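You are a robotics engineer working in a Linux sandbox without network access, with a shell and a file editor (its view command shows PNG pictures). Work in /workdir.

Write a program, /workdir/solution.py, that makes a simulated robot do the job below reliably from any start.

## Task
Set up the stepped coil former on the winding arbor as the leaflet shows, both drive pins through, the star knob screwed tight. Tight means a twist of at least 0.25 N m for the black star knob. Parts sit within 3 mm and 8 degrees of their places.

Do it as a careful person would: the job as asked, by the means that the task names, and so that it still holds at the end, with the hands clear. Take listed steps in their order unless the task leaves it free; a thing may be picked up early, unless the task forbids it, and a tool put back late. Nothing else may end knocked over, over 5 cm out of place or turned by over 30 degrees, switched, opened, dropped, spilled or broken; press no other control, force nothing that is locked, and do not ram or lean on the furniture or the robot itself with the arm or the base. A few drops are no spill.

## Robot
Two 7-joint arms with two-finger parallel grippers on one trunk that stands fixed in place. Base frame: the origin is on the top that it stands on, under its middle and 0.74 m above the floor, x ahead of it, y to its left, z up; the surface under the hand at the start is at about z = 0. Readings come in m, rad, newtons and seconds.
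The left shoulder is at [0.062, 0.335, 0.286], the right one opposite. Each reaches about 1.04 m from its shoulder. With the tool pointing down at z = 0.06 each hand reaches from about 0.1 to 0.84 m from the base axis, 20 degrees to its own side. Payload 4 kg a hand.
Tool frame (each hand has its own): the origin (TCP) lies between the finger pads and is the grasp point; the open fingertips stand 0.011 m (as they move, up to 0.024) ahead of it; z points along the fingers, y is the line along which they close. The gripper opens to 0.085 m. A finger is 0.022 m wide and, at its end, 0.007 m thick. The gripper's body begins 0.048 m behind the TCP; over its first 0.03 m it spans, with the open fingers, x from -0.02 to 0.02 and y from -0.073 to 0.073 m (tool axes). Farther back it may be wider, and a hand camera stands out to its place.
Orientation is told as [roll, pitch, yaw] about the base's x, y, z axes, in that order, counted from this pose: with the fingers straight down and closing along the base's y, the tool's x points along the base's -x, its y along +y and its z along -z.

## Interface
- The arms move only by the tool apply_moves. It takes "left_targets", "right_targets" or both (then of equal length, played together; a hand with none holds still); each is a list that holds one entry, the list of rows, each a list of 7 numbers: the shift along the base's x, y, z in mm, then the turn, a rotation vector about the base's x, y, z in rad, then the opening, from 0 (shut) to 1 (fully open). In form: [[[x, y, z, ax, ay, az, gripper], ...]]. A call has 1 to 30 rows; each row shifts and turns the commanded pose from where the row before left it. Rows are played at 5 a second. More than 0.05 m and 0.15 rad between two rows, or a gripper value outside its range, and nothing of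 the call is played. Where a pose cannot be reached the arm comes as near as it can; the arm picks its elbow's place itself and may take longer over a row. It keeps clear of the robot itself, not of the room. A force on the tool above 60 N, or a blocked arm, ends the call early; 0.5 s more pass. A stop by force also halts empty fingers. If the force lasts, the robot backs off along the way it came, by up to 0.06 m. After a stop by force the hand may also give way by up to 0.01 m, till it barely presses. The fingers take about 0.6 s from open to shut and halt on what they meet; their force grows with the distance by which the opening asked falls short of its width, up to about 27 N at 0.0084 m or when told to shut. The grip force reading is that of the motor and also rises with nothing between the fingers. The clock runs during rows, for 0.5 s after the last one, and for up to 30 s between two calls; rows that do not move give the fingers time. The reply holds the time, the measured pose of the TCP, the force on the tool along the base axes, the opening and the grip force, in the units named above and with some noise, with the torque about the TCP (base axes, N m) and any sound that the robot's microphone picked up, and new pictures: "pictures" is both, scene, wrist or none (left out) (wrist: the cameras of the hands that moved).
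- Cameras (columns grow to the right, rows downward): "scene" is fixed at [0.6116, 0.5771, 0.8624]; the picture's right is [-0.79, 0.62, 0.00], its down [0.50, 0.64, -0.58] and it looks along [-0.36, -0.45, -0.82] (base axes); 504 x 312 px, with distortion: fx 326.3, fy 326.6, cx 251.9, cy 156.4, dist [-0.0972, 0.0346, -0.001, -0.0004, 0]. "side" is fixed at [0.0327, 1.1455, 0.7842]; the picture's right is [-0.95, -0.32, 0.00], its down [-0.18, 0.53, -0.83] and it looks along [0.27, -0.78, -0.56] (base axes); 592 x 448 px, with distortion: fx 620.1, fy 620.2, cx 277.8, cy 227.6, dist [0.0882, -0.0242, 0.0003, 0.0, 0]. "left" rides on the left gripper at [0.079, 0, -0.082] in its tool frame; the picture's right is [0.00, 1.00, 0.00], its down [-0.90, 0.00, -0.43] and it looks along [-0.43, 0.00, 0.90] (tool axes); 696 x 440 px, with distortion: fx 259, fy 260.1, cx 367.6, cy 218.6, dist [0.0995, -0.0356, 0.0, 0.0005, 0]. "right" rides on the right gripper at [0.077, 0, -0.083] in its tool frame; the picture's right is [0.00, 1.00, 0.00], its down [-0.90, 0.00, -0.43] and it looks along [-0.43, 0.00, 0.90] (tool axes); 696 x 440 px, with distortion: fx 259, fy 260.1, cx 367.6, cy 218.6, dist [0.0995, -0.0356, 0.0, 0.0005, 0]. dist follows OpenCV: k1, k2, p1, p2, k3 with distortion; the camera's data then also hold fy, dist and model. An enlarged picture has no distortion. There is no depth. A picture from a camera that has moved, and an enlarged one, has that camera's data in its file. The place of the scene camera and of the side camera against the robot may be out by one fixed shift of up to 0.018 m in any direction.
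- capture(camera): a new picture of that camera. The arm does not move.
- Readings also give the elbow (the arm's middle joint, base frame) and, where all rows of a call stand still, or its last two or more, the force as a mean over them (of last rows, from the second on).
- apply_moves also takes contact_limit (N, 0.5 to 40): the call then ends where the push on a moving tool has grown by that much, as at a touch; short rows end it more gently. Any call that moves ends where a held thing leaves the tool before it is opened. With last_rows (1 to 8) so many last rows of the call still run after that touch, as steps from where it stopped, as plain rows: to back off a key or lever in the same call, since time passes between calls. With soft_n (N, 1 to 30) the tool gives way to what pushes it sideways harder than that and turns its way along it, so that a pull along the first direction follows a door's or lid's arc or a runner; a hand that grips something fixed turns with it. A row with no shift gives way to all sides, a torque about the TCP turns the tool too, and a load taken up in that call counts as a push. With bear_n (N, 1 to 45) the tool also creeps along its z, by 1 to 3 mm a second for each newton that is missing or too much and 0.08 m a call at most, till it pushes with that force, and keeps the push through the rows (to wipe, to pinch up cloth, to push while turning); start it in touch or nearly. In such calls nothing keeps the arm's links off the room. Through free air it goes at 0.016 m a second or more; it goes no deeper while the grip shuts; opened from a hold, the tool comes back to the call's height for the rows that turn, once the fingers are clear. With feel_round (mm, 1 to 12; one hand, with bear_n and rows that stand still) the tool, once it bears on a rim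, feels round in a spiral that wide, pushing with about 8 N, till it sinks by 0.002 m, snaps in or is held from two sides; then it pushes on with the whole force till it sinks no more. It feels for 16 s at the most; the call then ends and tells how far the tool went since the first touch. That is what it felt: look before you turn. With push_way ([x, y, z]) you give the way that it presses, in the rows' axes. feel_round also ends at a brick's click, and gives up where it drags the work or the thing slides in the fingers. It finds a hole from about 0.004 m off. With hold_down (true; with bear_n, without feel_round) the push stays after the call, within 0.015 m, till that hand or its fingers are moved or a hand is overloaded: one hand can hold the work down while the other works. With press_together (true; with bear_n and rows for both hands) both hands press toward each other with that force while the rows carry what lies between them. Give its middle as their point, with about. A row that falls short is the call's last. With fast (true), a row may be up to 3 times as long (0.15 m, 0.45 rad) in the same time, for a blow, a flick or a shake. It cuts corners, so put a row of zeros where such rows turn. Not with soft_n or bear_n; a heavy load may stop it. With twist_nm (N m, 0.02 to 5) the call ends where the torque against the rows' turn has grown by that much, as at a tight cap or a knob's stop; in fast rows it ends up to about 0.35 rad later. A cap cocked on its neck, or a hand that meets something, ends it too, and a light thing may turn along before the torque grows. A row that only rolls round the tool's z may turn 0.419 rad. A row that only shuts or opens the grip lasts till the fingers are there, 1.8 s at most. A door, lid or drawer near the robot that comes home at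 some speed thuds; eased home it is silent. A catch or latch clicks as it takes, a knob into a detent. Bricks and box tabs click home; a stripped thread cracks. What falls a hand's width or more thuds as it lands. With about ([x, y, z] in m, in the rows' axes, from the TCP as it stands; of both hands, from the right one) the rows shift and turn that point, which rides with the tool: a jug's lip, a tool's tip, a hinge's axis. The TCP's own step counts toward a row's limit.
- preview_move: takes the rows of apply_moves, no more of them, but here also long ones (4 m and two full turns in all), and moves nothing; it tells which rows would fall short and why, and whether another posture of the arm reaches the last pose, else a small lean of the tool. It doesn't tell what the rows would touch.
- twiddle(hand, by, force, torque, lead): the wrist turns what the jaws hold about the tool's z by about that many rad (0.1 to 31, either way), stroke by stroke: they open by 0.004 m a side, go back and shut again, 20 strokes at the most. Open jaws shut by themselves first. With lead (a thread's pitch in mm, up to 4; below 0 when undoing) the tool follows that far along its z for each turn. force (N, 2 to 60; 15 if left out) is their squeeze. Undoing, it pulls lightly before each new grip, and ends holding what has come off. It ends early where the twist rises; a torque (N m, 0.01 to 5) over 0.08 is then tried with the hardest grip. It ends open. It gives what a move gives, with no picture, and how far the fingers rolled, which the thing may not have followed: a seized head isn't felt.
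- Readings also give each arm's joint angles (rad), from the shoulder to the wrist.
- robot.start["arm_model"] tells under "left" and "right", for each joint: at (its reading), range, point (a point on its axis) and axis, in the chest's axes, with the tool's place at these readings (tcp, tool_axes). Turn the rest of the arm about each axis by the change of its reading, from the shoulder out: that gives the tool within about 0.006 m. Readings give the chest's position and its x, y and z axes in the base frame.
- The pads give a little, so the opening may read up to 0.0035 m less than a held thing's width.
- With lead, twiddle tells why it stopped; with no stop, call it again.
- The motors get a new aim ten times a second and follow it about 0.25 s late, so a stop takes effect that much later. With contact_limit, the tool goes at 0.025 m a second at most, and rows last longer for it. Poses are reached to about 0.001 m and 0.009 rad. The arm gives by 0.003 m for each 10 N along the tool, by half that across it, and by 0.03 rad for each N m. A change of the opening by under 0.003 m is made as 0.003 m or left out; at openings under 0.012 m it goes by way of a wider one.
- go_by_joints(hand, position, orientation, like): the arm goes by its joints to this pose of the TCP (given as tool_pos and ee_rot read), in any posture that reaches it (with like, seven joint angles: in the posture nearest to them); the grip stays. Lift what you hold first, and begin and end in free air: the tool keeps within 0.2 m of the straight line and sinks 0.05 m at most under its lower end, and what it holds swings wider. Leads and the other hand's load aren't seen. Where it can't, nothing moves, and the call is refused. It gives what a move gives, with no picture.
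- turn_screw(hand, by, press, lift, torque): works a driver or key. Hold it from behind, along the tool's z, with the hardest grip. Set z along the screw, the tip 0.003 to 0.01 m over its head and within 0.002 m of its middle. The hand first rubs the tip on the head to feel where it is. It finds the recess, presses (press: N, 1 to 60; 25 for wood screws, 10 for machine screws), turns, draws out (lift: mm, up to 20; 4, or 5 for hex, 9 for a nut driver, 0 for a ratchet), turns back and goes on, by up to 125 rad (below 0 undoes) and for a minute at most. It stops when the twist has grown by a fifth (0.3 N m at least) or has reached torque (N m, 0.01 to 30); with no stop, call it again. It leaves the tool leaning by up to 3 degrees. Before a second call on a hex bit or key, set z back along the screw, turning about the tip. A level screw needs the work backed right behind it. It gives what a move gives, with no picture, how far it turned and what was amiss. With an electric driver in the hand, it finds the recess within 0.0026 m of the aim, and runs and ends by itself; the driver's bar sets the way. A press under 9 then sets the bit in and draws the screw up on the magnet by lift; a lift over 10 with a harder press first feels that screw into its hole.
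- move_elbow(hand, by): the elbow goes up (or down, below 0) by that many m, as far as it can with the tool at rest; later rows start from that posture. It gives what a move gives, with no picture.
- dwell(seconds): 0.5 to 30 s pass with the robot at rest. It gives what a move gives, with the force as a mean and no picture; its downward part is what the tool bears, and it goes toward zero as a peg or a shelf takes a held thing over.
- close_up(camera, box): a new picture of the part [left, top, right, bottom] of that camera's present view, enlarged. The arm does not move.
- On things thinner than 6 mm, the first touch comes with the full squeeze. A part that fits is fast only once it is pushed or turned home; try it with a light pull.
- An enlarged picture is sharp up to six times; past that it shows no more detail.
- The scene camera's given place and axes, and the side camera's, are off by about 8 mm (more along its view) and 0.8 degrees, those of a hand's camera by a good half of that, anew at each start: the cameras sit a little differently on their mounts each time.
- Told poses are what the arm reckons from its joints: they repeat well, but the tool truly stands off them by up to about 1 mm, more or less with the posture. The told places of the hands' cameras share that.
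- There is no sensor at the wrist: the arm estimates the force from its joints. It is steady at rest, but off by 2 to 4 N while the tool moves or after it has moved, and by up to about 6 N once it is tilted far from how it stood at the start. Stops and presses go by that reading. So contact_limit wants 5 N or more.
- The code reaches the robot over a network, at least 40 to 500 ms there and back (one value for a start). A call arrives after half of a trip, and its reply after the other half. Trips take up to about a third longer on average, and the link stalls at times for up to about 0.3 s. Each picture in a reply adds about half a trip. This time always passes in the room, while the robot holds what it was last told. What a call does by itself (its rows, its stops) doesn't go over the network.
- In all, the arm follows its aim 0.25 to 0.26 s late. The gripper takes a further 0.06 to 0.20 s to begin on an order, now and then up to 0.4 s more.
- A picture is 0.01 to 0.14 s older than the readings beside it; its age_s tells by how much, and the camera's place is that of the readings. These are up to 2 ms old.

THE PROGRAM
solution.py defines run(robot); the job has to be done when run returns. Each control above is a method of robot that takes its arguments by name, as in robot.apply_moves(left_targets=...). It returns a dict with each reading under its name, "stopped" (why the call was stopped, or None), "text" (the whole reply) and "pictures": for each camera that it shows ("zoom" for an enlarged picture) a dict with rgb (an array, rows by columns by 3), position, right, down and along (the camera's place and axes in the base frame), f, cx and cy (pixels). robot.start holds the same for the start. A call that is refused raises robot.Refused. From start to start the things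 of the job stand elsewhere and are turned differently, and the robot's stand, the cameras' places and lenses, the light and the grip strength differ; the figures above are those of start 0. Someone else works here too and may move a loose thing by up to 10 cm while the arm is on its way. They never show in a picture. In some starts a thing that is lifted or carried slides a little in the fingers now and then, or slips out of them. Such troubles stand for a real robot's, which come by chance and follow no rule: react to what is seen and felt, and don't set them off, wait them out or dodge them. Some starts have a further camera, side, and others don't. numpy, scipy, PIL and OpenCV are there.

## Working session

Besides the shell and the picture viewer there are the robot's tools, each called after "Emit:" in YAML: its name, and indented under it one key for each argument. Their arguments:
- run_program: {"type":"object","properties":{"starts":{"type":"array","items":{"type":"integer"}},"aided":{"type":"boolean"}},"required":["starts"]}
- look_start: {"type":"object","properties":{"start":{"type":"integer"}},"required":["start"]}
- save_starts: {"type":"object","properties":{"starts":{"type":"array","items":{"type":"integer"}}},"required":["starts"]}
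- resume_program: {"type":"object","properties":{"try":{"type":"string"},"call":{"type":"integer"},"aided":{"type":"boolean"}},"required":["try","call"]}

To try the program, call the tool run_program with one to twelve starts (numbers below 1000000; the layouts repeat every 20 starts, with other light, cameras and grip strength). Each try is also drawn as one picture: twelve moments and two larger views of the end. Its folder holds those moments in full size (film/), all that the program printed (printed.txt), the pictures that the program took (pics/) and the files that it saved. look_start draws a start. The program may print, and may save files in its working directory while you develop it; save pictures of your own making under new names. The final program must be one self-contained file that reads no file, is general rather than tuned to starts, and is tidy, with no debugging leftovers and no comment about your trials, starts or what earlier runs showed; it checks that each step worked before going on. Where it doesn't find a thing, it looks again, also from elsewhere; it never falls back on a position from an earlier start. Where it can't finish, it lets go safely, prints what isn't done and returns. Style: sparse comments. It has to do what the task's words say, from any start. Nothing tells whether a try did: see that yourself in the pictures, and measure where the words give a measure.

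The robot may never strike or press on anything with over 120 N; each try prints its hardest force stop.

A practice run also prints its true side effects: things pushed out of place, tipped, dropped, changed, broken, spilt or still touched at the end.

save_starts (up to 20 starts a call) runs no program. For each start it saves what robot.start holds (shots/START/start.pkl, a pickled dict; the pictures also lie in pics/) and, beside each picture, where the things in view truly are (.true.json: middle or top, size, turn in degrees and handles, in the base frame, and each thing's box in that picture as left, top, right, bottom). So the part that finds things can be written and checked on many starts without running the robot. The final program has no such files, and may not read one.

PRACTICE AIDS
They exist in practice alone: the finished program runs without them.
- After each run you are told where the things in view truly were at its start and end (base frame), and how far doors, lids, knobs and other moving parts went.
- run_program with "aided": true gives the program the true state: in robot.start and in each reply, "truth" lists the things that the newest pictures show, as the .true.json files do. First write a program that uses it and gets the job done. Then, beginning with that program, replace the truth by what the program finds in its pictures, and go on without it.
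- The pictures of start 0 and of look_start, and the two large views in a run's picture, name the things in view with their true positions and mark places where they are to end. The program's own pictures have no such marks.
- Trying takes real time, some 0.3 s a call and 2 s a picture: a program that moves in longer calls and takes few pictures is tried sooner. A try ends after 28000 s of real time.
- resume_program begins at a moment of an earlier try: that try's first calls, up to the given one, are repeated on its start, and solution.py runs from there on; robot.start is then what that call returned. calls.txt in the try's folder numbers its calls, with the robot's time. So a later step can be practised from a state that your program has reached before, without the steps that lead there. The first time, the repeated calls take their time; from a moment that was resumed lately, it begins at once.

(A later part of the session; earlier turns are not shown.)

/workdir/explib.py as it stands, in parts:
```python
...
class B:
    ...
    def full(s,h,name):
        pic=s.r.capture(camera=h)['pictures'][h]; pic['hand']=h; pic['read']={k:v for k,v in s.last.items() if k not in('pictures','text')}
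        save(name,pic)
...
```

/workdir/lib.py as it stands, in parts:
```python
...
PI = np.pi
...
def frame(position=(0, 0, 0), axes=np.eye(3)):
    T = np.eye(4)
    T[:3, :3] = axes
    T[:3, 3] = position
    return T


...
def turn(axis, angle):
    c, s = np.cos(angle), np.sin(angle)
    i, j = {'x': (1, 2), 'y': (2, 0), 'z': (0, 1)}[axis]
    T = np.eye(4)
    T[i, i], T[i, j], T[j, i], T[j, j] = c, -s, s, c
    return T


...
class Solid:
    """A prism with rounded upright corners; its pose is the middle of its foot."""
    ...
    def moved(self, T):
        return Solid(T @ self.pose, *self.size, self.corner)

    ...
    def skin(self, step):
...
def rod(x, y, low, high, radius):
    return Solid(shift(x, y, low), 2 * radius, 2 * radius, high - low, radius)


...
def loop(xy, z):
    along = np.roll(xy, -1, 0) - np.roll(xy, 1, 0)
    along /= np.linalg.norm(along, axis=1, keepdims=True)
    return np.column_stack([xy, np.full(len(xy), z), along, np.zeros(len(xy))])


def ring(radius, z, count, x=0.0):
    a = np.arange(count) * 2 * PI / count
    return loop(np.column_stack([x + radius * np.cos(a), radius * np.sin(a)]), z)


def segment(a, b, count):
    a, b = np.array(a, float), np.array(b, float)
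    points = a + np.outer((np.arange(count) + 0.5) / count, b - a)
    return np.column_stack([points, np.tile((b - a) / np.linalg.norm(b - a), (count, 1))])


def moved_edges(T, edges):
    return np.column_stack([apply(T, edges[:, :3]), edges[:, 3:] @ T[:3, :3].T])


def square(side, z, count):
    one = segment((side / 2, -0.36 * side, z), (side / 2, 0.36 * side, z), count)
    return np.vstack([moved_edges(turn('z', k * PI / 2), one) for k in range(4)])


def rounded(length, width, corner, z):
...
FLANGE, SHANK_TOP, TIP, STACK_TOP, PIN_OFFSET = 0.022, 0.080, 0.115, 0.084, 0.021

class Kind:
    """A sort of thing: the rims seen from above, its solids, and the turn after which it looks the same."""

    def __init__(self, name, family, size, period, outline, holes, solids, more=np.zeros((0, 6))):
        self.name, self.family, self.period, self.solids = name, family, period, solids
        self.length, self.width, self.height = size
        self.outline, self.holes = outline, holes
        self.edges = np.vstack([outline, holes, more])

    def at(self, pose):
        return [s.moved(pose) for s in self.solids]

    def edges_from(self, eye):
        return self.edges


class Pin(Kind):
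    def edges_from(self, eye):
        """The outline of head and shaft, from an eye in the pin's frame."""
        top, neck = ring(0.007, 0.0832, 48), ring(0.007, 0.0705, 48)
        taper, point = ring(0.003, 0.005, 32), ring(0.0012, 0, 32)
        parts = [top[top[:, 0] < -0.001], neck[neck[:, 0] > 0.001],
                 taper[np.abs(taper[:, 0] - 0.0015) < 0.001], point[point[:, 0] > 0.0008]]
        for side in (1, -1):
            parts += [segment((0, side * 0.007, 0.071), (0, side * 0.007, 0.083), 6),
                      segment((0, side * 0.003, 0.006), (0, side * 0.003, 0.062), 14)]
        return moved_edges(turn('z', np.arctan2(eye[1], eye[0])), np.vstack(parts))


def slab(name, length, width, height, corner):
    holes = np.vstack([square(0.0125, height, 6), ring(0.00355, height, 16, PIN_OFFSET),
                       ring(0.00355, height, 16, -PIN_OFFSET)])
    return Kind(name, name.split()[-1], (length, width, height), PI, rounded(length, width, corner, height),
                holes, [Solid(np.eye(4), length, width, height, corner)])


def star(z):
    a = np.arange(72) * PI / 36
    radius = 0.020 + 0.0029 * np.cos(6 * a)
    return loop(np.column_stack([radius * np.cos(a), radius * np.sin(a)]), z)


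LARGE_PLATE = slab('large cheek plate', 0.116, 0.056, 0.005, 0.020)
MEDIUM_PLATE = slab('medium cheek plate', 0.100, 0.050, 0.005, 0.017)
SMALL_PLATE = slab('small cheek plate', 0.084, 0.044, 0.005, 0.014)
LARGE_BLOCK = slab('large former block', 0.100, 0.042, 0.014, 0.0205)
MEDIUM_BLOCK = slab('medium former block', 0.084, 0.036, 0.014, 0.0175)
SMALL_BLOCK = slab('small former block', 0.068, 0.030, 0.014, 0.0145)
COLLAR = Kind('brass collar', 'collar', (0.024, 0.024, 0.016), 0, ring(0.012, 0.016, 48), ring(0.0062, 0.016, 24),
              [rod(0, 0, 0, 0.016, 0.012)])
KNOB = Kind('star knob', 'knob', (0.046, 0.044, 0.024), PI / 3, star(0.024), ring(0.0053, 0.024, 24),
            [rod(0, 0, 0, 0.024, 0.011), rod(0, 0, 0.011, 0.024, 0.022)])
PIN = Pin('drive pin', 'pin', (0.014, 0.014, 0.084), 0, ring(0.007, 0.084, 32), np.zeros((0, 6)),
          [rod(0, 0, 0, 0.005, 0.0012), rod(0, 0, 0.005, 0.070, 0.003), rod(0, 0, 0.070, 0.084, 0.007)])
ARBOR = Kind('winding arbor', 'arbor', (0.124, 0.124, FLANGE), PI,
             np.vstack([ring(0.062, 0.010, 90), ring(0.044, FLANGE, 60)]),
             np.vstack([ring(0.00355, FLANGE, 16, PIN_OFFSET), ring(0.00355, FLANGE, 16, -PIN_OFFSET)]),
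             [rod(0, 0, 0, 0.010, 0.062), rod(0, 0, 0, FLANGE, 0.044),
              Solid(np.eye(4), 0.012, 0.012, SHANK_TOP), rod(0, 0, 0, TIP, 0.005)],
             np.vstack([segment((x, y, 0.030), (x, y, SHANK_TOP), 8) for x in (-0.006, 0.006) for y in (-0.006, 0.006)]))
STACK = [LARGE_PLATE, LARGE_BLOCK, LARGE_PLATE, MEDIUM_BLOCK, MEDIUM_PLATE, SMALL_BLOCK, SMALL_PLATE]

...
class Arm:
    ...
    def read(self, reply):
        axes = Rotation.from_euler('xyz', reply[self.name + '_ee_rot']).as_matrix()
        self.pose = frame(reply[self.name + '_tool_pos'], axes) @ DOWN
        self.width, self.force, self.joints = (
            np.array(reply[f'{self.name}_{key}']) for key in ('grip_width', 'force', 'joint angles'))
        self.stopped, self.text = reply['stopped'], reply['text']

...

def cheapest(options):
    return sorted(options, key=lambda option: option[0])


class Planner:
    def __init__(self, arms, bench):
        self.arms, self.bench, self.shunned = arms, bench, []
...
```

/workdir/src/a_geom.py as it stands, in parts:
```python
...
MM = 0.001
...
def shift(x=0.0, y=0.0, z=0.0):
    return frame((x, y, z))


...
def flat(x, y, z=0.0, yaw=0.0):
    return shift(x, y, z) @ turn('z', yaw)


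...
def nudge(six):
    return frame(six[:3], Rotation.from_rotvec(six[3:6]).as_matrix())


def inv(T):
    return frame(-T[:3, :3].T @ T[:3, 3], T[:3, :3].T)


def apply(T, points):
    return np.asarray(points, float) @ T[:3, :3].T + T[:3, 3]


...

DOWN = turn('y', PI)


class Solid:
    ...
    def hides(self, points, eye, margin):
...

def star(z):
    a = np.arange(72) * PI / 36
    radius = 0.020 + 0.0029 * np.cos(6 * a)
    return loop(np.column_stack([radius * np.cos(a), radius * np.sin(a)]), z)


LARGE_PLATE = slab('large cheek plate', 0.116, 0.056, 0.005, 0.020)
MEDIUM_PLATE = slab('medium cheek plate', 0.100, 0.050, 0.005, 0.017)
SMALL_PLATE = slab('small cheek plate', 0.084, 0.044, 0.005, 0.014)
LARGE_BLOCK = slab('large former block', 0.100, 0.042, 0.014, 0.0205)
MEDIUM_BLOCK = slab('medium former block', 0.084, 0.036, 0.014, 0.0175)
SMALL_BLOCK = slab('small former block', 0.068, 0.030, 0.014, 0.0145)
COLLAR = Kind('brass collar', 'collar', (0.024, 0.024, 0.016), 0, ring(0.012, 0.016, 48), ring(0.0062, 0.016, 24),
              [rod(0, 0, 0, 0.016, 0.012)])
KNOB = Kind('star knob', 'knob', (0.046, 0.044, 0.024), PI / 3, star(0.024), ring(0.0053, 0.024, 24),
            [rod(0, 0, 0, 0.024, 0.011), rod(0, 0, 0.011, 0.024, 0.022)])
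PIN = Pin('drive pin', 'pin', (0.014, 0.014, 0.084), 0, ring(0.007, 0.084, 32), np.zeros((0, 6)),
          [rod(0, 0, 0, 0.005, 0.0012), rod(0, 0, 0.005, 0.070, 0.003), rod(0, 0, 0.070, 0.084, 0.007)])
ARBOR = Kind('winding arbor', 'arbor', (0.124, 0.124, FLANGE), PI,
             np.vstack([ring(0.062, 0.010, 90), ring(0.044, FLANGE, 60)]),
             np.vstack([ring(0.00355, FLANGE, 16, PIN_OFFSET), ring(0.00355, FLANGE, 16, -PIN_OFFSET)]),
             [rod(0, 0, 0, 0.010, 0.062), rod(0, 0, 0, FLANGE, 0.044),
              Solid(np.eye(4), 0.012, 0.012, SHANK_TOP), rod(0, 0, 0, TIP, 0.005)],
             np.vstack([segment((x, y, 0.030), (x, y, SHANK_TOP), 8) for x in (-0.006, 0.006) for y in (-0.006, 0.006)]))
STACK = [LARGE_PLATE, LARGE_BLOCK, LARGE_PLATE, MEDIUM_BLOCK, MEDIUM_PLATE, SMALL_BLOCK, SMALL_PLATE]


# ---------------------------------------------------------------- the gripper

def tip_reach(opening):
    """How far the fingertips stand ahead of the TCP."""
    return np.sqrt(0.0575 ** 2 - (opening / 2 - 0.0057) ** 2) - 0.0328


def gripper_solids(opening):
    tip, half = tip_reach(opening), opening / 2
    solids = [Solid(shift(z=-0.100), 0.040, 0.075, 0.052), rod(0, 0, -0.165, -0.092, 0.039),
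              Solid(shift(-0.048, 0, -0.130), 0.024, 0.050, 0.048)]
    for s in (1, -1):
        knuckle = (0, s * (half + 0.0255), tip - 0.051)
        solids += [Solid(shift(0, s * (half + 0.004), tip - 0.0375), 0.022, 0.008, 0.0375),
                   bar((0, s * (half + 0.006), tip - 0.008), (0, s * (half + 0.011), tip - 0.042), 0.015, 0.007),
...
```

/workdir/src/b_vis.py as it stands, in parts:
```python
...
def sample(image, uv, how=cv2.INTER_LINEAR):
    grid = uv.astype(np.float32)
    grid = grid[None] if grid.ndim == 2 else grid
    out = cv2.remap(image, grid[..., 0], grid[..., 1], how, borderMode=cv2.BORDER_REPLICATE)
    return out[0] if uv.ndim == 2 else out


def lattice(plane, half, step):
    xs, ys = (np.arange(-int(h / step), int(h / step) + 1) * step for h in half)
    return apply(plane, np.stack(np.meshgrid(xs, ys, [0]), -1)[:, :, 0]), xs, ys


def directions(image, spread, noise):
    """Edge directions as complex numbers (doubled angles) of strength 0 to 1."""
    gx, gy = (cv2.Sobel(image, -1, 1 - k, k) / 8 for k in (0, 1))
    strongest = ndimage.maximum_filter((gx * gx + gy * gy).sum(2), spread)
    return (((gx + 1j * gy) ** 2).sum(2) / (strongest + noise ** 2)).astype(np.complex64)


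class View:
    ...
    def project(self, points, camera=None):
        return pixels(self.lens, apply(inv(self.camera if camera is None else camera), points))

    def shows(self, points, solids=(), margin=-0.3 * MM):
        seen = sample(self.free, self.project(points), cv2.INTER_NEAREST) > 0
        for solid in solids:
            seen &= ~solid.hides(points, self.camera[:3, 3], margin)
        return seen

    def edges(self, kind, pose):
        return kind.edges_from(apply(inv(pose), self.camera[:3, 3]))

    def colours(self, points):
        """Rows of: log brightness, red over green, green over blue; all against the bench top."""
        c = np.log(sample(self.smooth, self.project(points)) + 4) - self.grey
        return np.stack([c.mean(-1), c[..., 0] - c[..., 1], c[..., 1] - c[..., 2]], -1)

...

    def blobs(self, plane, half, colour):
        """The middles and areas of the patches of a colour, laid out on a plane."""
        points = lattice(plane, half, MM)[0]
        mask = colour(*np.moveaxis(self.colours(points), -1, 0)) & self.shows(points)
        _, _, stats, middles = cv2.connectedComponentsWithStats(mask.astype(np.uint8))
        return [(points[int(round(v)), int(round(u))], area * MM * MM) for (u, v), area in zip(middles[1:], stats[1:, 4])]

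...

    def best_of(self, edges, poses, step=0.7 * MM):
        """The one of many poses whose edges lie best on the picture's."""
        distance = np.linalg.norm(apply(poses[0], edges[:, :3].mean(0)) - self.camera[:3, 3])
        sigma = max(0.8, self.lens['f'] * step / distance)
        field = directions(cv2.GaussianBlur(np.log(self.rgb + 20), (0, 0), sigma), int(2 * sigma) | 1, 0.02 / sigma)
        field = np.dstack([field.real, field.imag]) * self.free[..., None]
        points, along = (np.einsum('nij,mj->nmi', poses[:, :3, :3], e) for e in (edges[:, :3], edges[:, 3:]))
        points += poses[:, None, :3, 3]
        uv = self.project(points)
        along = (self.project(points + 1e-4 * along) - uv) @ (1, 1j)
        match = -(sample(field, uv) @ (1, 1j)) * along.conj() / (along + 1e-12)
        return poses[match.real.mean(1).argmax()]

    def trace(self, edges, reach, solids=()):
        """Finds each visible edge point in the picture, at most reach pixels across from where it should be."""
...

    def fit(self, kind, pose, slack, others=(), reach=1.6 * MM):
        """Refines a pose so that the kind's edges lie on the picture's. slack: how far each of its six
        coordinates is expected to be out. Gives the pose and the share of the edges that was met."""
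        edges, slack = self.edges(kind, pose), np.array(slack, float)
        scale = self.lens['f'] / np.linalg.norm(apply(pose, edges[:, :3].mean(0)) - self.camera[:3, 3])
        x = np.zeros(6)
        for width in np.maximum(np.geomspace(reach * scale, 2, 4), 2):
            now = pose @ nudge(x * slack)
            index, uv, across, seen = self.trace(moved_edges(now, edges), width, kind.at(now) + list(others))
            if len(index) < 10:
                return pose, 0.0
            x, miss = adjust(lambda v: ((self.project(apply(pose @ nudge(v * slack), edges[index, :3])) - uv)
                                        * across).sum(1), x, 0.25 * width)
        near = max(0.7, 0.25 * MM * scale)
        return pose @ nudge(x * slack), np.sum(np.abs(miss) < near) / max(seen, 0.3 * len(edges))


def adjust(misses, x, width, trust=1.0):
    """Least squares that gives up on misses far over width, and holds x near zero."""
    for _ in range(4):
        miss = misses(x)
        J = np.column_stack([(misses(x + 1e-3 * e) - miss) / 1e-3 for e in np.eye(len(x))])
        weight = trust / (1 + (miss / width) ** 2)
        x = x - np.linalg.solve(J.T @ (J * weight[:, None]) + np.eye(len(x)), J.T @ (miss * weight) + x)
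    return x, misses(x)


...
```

View /workdir/v/a.png

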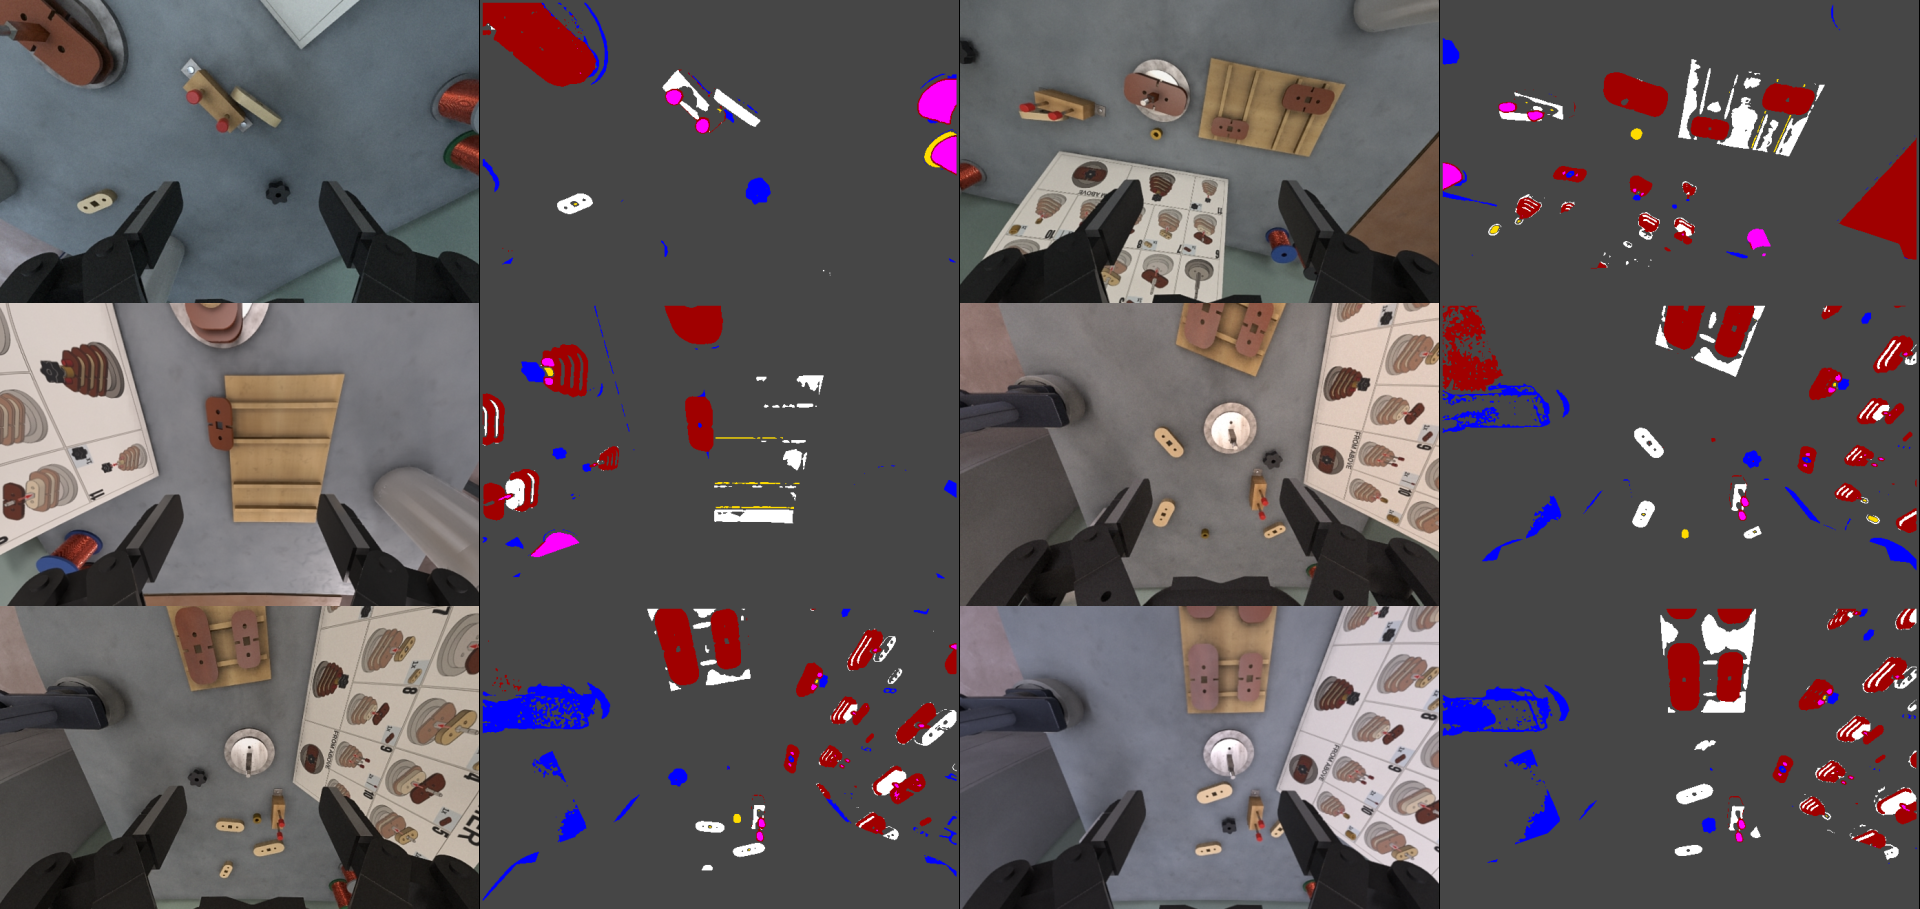

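```bash
cd /workdir && mkdir -p old && cp -r src old/src1 && cp lib.py old/lib1.py && python - <<'E'
import re
def sub(path, a, b, count=1):
    s=open(path).read(); assert a in s, (path,a); open(path,'w').write(s.replace(a,b,count))
G='src/a_geom.py'
s=open(G).read()
i=s.index('class Kind:'); j=s.index('def slab(')
s=s[:i]+'''class Kind:
    """A sort of thing: its rims and solids, and the turn after which it looks the same.
    tiers: (outline, low, high) of its steps, the one that is gripped first."""

    def __init__(self, name, family, size, period, tiers, holes, solids, more=NO_EDGES):
        self.name, self.family, self.period, self.solids = name, family, period, solids
        self.length, self.width, self.height = size
        self.span, self.tiers, self.holes = max(size), tiers, holes
        outline, low, high = tiers[0]
        self.outline = raised(outline, high)
        self.edges = np.vstack([self.outline, holes, more])
        self.middle = np.array([0, 0, (low + high) / 2])
        self.core = self.outline[:, :3] * (0.72, 0.72, 0) + self.middle
        self.skin = np.vstack([s.skin(0.008) for s in solids])

    def at(self, pose):
        return [s.moved(pose) for s in self.solids]

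    def edges_from(self, eye, whole=False):
        """The top rims; or, whole, all rims and the sides' outlines from an eye in the kind's frame."""
        if not whole:
            return self.edges
        parts = [self.holes, raised(self.holes, 0)]
        for outline, low, high in self.tiers:
            ray = outline[:, :2] - eye[:2]
            bearing = np.arctan2(ray @ (eye[1], -eye[0]), -ray @ eye[:2])
            parts += [raised(outline, low), raised(outline, high)]
            parts += [segment((*outline[i, :2], low), (*outline[i, :2], high), int((high - low) / 0.002))
                      for i in (bearing.argmin(), bearing.argmax())]
        return np.vstack(parts)


class Pin(Kind):
    def edges_from(self, eye, whole=False):
        top, neck = ring(0.007, 0.0832, 48), ring(0.007, 0.0705, 48)
        taper, point = ring(0.003, 0.005, 32), ring(0.0012, 0, 32)
        parts = [top[top[:, 0] < -0.001], neck[neck[:, 0] > 0.001],
                 taper[np.abs(taper[:, 0] - 0.0015) < 0.001], point[point[:, 0] > 0.0008]]
        for side in (1, -1):
            parts += [segment((0, side * 0.007, 0.071), (0, side * 0.007, 0.083), 6),
                      segment((0, side * 0.003, 0.006), (0, side * 0.003, 0.062), 14)]
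        return moved_edges(turn('z', np.arctan2(eye[1], eye[0])), np.vstack(parts))


'''+s[j:]
i=s.index('def slab('); j=s.index('STACK = [')
s=s[:i]+'''def slab(name, length, width, height, corner):
    holes = np.vstack([square(HOLE, height, 6), ring(0.00355, height, 16, PIN_OFFSET),
                       ring(0.00355, height, 16, -PIN_OFFSET)])
    return Kind(name, name.split()[-1], (length, width, height), PI, [(rounded(length, width, corner), 0, height)],
                holes, [Solid(np.eye(4), length, width, height, corner)])


def star():
    a = np.arange(72) * PI / 36
    radius = 0.020 + 0.0029 * np.cos(6 * a)
    return loop(np.column_stack([radius * np.cos(a), radius * np.sin(a)]), 0)


LARGE_PLATE = slab('large cheek plate', 0.116, 0.056, 0.005, 0.020)
MEDIUM_PLATE = slab('medium cheek plate', 0.100, 0.050, 0.005, 0.017)
SMALL_PLATE = slab('small cheek plate', 0.084, 0.044, 0.005, 0.014)
LARGE_BLOCK = slab('large former block', 0.100, 0.042, 0.014, 0.0205)
MEDIUM_BLOCK = slab('medium former block', 0.084, 0.036, 0.014, 0.0175)
SMALL_BLOCK = slab('small former block', 0.068, 0.030, 0.014, 0.0145)
COLLAR = Kind('brass collar', 'collar', (0.024, 0.024, 0.016), 0, [(ring(0.012, 0, 48), 0, 0.016)],
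              ring(0.0062, 0.016, 24), [rod(0, 0, 0, 0.016, 0.012)])
KNOB = Kind('star knob', 'knob', (0.046, 0.044, 0.024), PI / 3, [(star(), 0.011, 0.024), (ring(0.011, 0, 36), 0, 0.011)],
            ring(0.0053, 0.024, 24), [rod(0, 0, 0, 0.024, 0.011), rod(0, 0, 0.011, 0.024, 0.022)])
PIN = Pin('drive pin', 'pin', (0.014, 0.014, 0.084), 0, [(ring(0.007, 0, 32), 0.070, 0.084)], NO_EDGES,
          [rod(0, 0, 0, 0.005, 0.0012), rod(0, 0, 0.005, 0.070, 0.003), rod(0, 0, 0.070, 0.084, 0.007)])
ARBOR = Kind('winding arbor', 'arbor', (0.124, 0.124, FLANGE), PI, [(ring(0.044, 0, 60), 0.010, FLANGE)],
             np.vstack([ring(0.00355, FLANGE, 16, PIN_OFFSET), ring(0.00355, FLANGE, 16, -PIN_OFFSET)]),
             [rod(0, 0, 0, 0.010, 0.062), rod(0, 0, 0, FLANGE, 0.044),
              Solid(np.eye(4), 0.012, 0.012, SHANK_TOP), rod(0, 0, 0, TIP, 0.005)],
             np.vstack([segment((x, y, 0.030), (x, y, SHANK_TOP), 8) for x in (-0.006, 0.006) for y in (-0.006, 0.006)]))
'''+s[j:]
open(G,'w').write(s)
E
sed -n '/^def rounded/,/^FLANGE/p' src/a_geom.py; grep -h "fit check_load star" runs/01[68]*/log.txt | cut -c1-170 | head -20
```

```text
def rounded(length, width, corner, z):
    x, y = length / 2 - corner, width / 2 - corner
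    a = (np.arange(9) + 0.5) * PI / 18
    quarter = [np.column_stack([x + corner * np.cos(a), y + corner * np.sin(a), np.full(9, z),
                                -np.sin(a), np.cos(a), np.zeros(9)]),
               segment((x, width / 2, z), (4 * MM, width / 2, z), 7)]
    if y > 2 * MM:
        quarter.append(segment((length / 2, 0, z), (length / 2, y, z), 3))
    return np.vstack([np.vstack(quarter) * (i, j, 1, i, j, 1) for i in (1, -1) for j in (1, -1)])


FLANGE, SHANK_TOP, TIP, STACK_TOP, PIN_OFFSET = 0.022, 0.080, 0.115, 0.084, 0.021
```

```bash
cd /workdir && cp old/src1/a_geom.py src/a_geom.py && python - <<'E'
G='src/a_geom.py'
s=open(G).read()
i=s.index('FLANGE, SHANK_TOP, TIP'); j=s.index('STACK = [')
s=s[:i]+'''def star(z):
    a = np.arange(72) * PI / 36
    radius = 0.020 + 0.0029 * np.cos(6 * a)
    return loop(np.column_stack([radius * np.cos(a), radius * np.sin(a)]), z)


NO_EDGES = np.zeros((0, 6))
FLANGE, SHANK_TOP, TIP, STACK_TOP, PIN_OFFSET, HOLE = 0.022, 0.080, 0.115, 0.084, 0.021, 0.0125


class Kind:
    """A sort of thing. period: the turn after which it looks the same; tiers: (top rim, depth) of its steps."""

    def __init__(self, name, family, size, period, tiers, holes, solids, more=NO_EDGES):
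        self.name, self.family, self.period, self.solids = name, family, period, solids
        self.length, self.width, self.height = size
        self.span, self.tiers, self.holes = max(size), tiers, holes
        self.outline, depth = tiers[0]
        self.edges = np.vstack([self.outline, holes, more])
        self.middle = np.array([0, 0, self.height - depth / 2])
        self.core = self.outline[:, :3] * (0.72, 0.72, 0) + self.middle
        self.skin = np.vstack([s.skin(0.008) for s in solids])

    def at(self, pose):
        return [s.moved(pose) for s in self.solids]

    def edges_from(self, eye, whole=False):
        """The top rims; or, whole, all rims and the outlines of the sides from an eye in the kind's frame."""
        if not whole:
            return self.edges
        parts = [self.holes, moved_edges(shift(z=-self.height), self.holes)]
        for rim, depth in self.tiers:
            ray = rim[:, :2] - eye[:2]
            bearing = np.arctan2(ray @ (eye[1], -eye[0]), -ray @ eye[:2])
            parts += [rim, moved_edges(shift(z=-depth), rim)]
            parts += [segment(p, p - (0, 0, depth), int(depth / 0.002)) for p in rim[[bearing.argmin(), bearing.argmax()], :3]]
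        return np.vstack(parts)


class Pin(Kind):
    def edges_from(self, eye, whole=False):
        top, neck = ring(0.007, 0.0832, 48), ring(0.007, 0.0705, 48)
        taper, point = ring(0.003, 0.005, 32), ring(0.0012, 0, 32)
        parts = [top[top[:, 0] < -0.001], neck[neck[:, 0] > 0.001],
                 taper[np.abs(taper[:, 0] - 0.0015) < 0.001], point[point[:, 0] > 0.0008]]
        for side in (1, -1):
            parts += [segment((0, side * 0.007, 0.071), (0, side * 0.007, 0.083), 6),
                      segment((0, side * 0.003, 0.006), (0, side * 0.003, 0.062), 14)]
        return moved_edges(turn('z', np.arctan2(eye[1], eye[0])), np.vstack(parts))


def pin_holes(z):
    return np.vstack([ring(0.00355, z, 16, x) for x in (PIN_OFFSET, -PIN_OFFSET)])


def slab(name, length, width, height, corner):
    return Kind(name, name.split()[-1], (length, width, height), PI, [(rounded(length, width, corner, height), height)],
                np.vstack([square(HOLE, height, 6), pin_holes(height)]), [Solid(np.eye(4), length, width, height, corner)])


LARGE_PLATE = slab('large cheek plate', 0.116, 0.056, 0.005, 0.020)
MEDIUM_PLATE = slab('medium cheek plate', 0.100, 0.050, 0.005, 0.017)
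SMALL_PLATE = slab('small cheek plate', 0.084, 0.044, 0.005, 0.014)
LARGE_BLOCK = slab('large former block', 0.100, 0.042, 0.014, 0.0205)
MEDIUM_BLOCK = slab('medium former block', 0.084, 0.036, 0.014, 0.0175)
SMALL_BLOCK = slab('small former block', 0.068, 0.030, 0.014, 0.0145)
COLLAR = Kind('brass collar', 'collar', (0.024, 0.024, 0.016), 0, [(ring(0.012, 0.016, 48), 0.016)],
              ring(0.0062, 0.016, 24), [rod(0, 0, 0, 0.016, 0.012)])
KNOB = Kind('star knob', 'knob', (0.046, 0.044, 0.024), PI / 3, [(star(0.024), 0.013), (ring(0.011, 0.011, 36), 0.011)],
            ring(0.0053, 0.024, 24), [rod(0, 0, 0, 0.024, 0.011), rod(0, 0, 0.011, 0.024, 0.022)])
PIN = Pin('drive pin', 'pin', (0.014, 0.014, 0.084), 0, [(ring(0.007, 0.084, 32), 0.014)], NO_EDGES,
          [rod(0, 0, 0, 0.005, 0.0012), rod(0, 0, 0.005, 0.070, 0.003), rod(0, 0, 0.070, 0.084, 0.007)])
ARBOR = Kind('winding arbor', 'arbor', (0.124, 0.124, FLANGE), PI,
             [(np.vstack([ring(0.062, 0.010, 90), ring(0.044, FLANGE, 60)]), 0.012)], pin_holes(FLANGE),
             [rod(0, 0, 0, 0.010, 0.062), rod(0, 0, 0, FLANGE, 0.044),
              Solid(np.eye(4), 0.012, 0.012, SHANK_TOP), rod(0, 0, 0, TIP, 0.005)],
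             np.vstack([segment((x, y, 0.030), (x, y, SHANK_TOP), 8) for x in (-0.006, 0.006) for y in (-0.006, 0.006)]))
'''+s[j:]
s=s.replace('''STACK = [LARGE_PLATE, LARGE_BLOCK, LARGE_PLATE, MEDIUM_BLOCK, MEDIUM_PLATE, SMALL_BLOCK, SMALL_PLATE]
''','''STACK = [LARGE_PLATE, LARGE_BLOCK, LARGE_PLATE, MEDIUM_BLOCK, MEDIUM_PLATE, SMALL_BLOCK, SMALL_PLATE]


def ways_to_lie(kind):
    """Orientations that a fallen thing may have, closely enough spaced for a search."""
    steps = np.radians(np.arange(0, 181, 15))
    if kind in STACK:
        leans = [turn('y', a) @ turn('x', b) for a in steps[1:-1] - PI / 2 for b in steps[1:] - PI / 2
                 if abs(a) < 0.3 or abs(a) + abs(b) < 1.4]
    elif kind is PIN:
        leans = [turn('y', a) for a in np.radians((0, 30, 55, 72, 87, 100, 115))]
    else:
        spins = np.arange(4) * kind.period / 4 if kind.period else [0]
        leans = [turn('y', a) @ turn('z', b) for a in steps[:13 if kind is KNOB else 7] for b in spins]
    yaws = np.arange(0, PI if kind in STACK else 2 * PI, 0.06 if kind is PIN else 0.08 if kind in STACK else 0.15)
    return [(lean, yaws) for lean in leans]
''')
s=s.replace('''    return [(lean, yaws) for lean in leans]
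''','''    return [turn('z', yaw) @ lean @ shift(*-kind.middle) for lean in leans for yaw in yaws]
''')
open(G,'w').write(s)

V='src/b_vis.py'
s=open(V).read()
s=s.replace('''    def edges(self, kind, pose):
        return kind.edges_from(apply(inv(pose), self.camera[:3, 3]))
''','''    @property
    def eye(self):
        return self.camera[:3, 3]

    def edges(self, kind, pose, whole=False):
        return kind.edges_from(apply(inv(pose), self.eye), whole)

    def scale(self, point):
        return self.lens['f'] / np.linalg.norm(point - self.eye)

    def along_ray(self, point, height):
        return self.eye + (point - self.eye) * (height - self.eye[2]) / (point[2] - self.eye[2])
''')
i=s.index('    def blobs('); j=s.index('    def best_of(')
s=s[:i]+'''    def blobs(self, plane, half, colour, solids=()):
        """The middles and areas of the patches of a colour that the solids do not cover, laid out on a plane."""
        points = lattice(plane, half, MM)[0]
        mask = colour(*np.moveaxis(self.colours(points), -1, 0)) & self.shows(points)
        if mask.any():
            mask[mask] = self.shows(points[mask], solids, 3 * MM)
        mask = cv2.morphologyEx(mask.astype(np.uint8), cv2.MORPH_OPEN, np.ones((4, 4), np.uint8))
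        _, _, stats, middles = cv2.connectedComponentsWithStats(mask)
        return [(points[int(round(v)), int(round(u))], area * MM * MM) for (u, v), area in zip(middles[1:], stats[1:, 4])]

    def matcher(self, plane, half, reach, step):
        """Lays the picture out on a plane. Gives the shifts along it, and a function that tells for each shift
        how well weighted edges, given in the plane's frame, lie on the picture's."""
        points, xs, ys = lattice(plane, np.add(half, reach + 4 * step), step)
        uv, eye = self.project(points), apply(inv(plane), self.eye)
        source = cv2.GaussianBlur(self.rgb, (0, 0), max(0.5, 0.5 * step * self.scale(plane[:3, 3])))
        field = directions(cv2.GaussianBlur(np.log(sample(source, uv) + 20), (0, 0), 0.7), 3, 0.03)
        shape = [fft.next_fast_len(n) for n in field.shape]
        spectrum = fft.fft2(field * sample(self.free, uv, cv2.INTER_NEAREST), shape)
        rows, columns = np.nonzero(np.abs(ys) <= half[1])[0], np.nonzero(np.abs(xs) <= half[0])[0]

        def cast(p):
            return (eye[:2] + (p[:, :2] - eye[:2]) * eye[2] / (eye[2] - p[:, 2:3])) @ (1, 1j) / step

        def match(edges, weights):
            at = cast(edges[:, :3])
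            along = (cast(edges[:, :3] + 1e-4 * edges[:, 3:]) - at) * step / 1e-4
            weights = weights * np.abs(along)
            mark = np.zeros(shape, np.complex64)
            np.add.at(mark, (np.round(at.imag).astype(int) % shape[0], np.round(at.real).astype(int) % shape[1]),
                      -weights * np.exp(2j * np.angle(along)) / weights.sum())
            return fft.ifft2(spectrum * fft.fft2(mark).conj()).real[np.ix_(rows, columns)]

        return xs[columns], ys[rows], match

    def search(self, kind, plane, half, step, yaws=None, count=1, floor=0.2):
        """Matches an upright kind over a patch of the plane of its top; gives (score, pose), best first."""
        xs, ys, match = self.matcher(plane, half, kind.length / 2, step)
        if yaws is None:
            yaws = np.arange(0, kind.period, 4 * step / kind.length) if kind.period else [0.0]
        rims = np.vstack([kind.outline, kind.holes])
        weights = np.r_[np.ones(len(kind.outline)), np.full(len(kind.holes), 0.6)]
        best, best_yaw = np.full((len(ys), len(xs)), -1.0), np.zeros((len(ys), len(xs)))
        for yaw in yaws:
            score = match(moved_edges(flat(0, 0, -kind.height, yaw), rims), weights)
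            best_yaw[score > best] = yaw
            best = np.maximum(best, score)
        peaks = (best > floor) & (best == ndimage.maximum_filter(best, int(kind.width / 2 / step)))
        found = sorted(zip(best[peaks], *np.nonzero(peaks)), reverse=True)[:count]
        return [(s, plane @ flat(xs[j], ys[i], -kind.height, best_yaw[i, j])) for s, i, j in found]

    def guesses(self, kind, place, levels, count=16):
        """The likeliest poses of a thing that lies any way near a place, on a floor at one of the levels."""
        plane, found = shift(*place), []
        xs, ys, match = self.matcher(plane, (0.03, 0.03), kind.span * (1 if kind is PIN else 0.6), max(MM, kind.length / 55))
        for way in ways_to_lie(kind):
            eye = apply(inv(plane @ way), self.eye)
            edges = kind.edges_from(eye, True)
            edges = edges[~np.any([s.hides(edges[:, :3], eye, -0.3 * MM) for s in kind.solids], 0)]
            for height in np.array(levels) - apply(way, kind.skin)[:, 2].min():
                score = match(moved_edges(shift(*self.along_ray(place, height) - place) @ way, edges), 1.0)
                i, j = np.unravel_index(score.argmax(), score.shape)
                found.append((-score[i, j], shift(*self.along_ray(place + (xs[j], ys[i], 0), height)) @ way))
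        poses = []
        for _, pose in cheapest(found)[:20 * count]:
            if all(np.abs(apply(pose - other, kind.outline[:, :3])).max() > 0.05 * kind.span for other in poses):
                poses.append(pose)
        return poses[:count]

'''+s[j:]
s=s.replace('''        distance = np.linalg.norm(apply(poses[0], edges[:, :3].mean(0)) - self.camera[:3, 3])
        sigma = max(0.8, self.lens['f'] * step / distance)
''','''        sigma = max(0.8, step * self.scale(apply(poses[0], edges[:, :3].mean(0))))
''')
s=s.replace("solid.hides(points, self.camera[:3, 3], margin)","solid.hides(points, self.eye, margin)")
i=s.index('    def fit('); j=s.index('def adjust(')
s=s[:i].rstrip()+'''


def fit(views, kind, pose, slack, others=(), reach=1.6 * MM, whole=False):
    """Refines a pose so that the kind's edges lie on the pictures'. slack: how far each of its six
    coordinates is expected to be out. Gives the pose and the share of the edges that was met."""
    edges, slack = [view.edges(kind, pose, whole) for view in views], np.array(slack, float)
    scale = np.mean([view.scale(apply(pose, kind.middle)) for view in views])
    x = np.zeros(6)

    def misses(x):
        now = pose @ nudge(x * slack)
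        return np.concatenate([((view.project(apply(now, e[index, :3])) - uv) * across).sum(1)
                               for view, e, (index, uv, across, _) in zip(views, edges, traces)])

    for width in np.maximum(np.geomspace(reach * scale, 2, 4), 2):
        now = pose @ nudge(x * slack)
        traces = [view.trace(moved_edges(now, e), width, kind.at(now) + list(others)) for view, e in zip(views, edges)]
        if min(len(trace[0]) for trace in traces) < 10:
            return pose, 0.0
        x, miss = adjust(misses, x, 0.25 * width)
    met = np.sum(np.abs(miss) < max(0.7, 0.25 * MM * scale * len(views)))
    return pose @ nudge(x * slack), met / sum(max(trace[3], 0.3 * len(e)) for trace, e in zip(traces, edges))


'''+s[j:]
open(V,'w').write(s)
s=open(G).read()
s=s.replace('''DOWN = turn('y', PI)
''','''def cheapest(options):
    return sorted(options, key=lambda option: option[0])


DOWN = turn('y', PI)
''')
open(G,'w').write(s)
E
grep -h "check_load" runs/016_start2[234]/log.txt | grep knob | cut -c1-170 | head; grep -c . runs/016_start22/log.txt; grep knob runs/016_start22/log.txt | cut -c1-200 | tail -12
```

```text
262
[368|569] plan star knob [ 404.7 -384.7    0. ] y2.0 l0.0 right spin 3.1 tilt 0 off 0 gap 0.020 roll 0 mounts True cpu 0.0
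[372|574] plan star knob [ 404.9 -383.4    0. ] y2.1 l0.0 right spin 3.1 tilt 0 off 0 gap 0.020 roll 0 mounts True cpu 0.0
[376|578]     fit measure star knob 0.97 d [-0.2 -0.7  0. ] [ 0.   0.  -0.1] -> [ 404.7 -384.     0. ] y2.0 l0.0 err [-0.3 -0.   0. ] -60.0
[387|594]     fit fit_in_hand star knob 0.99 d [-0.6  0.5 -0.6] [0.5 0.3 0. ] -> [372.5 -55.4 134.4] y-40.9 l0.4 err [-0.5  0.5  0.4] -60.9
[390|597]     fit fit_in_hand star knob 0.99 d [-0.   0.1  0. ] [ 0.1 -0.   0. ] -> [319.6 -10.3 120.1] y-41.4 l0.1 err [-0.4 -0.3  0.1] -60.4
[427|820]     fit is_seated star knob 0.93 d [-0.  -0.1 -0.6] [-0.2 -0.1  0.6] -> [319.7  -9.8  99.4] y-24.3 l0.2 err [-0.3  0.2 -0.6] -0.3
[427|820] is_seated star knob True cpu 0.1
[427|820] PRINT The coil former is set up and the knob is tight.
```

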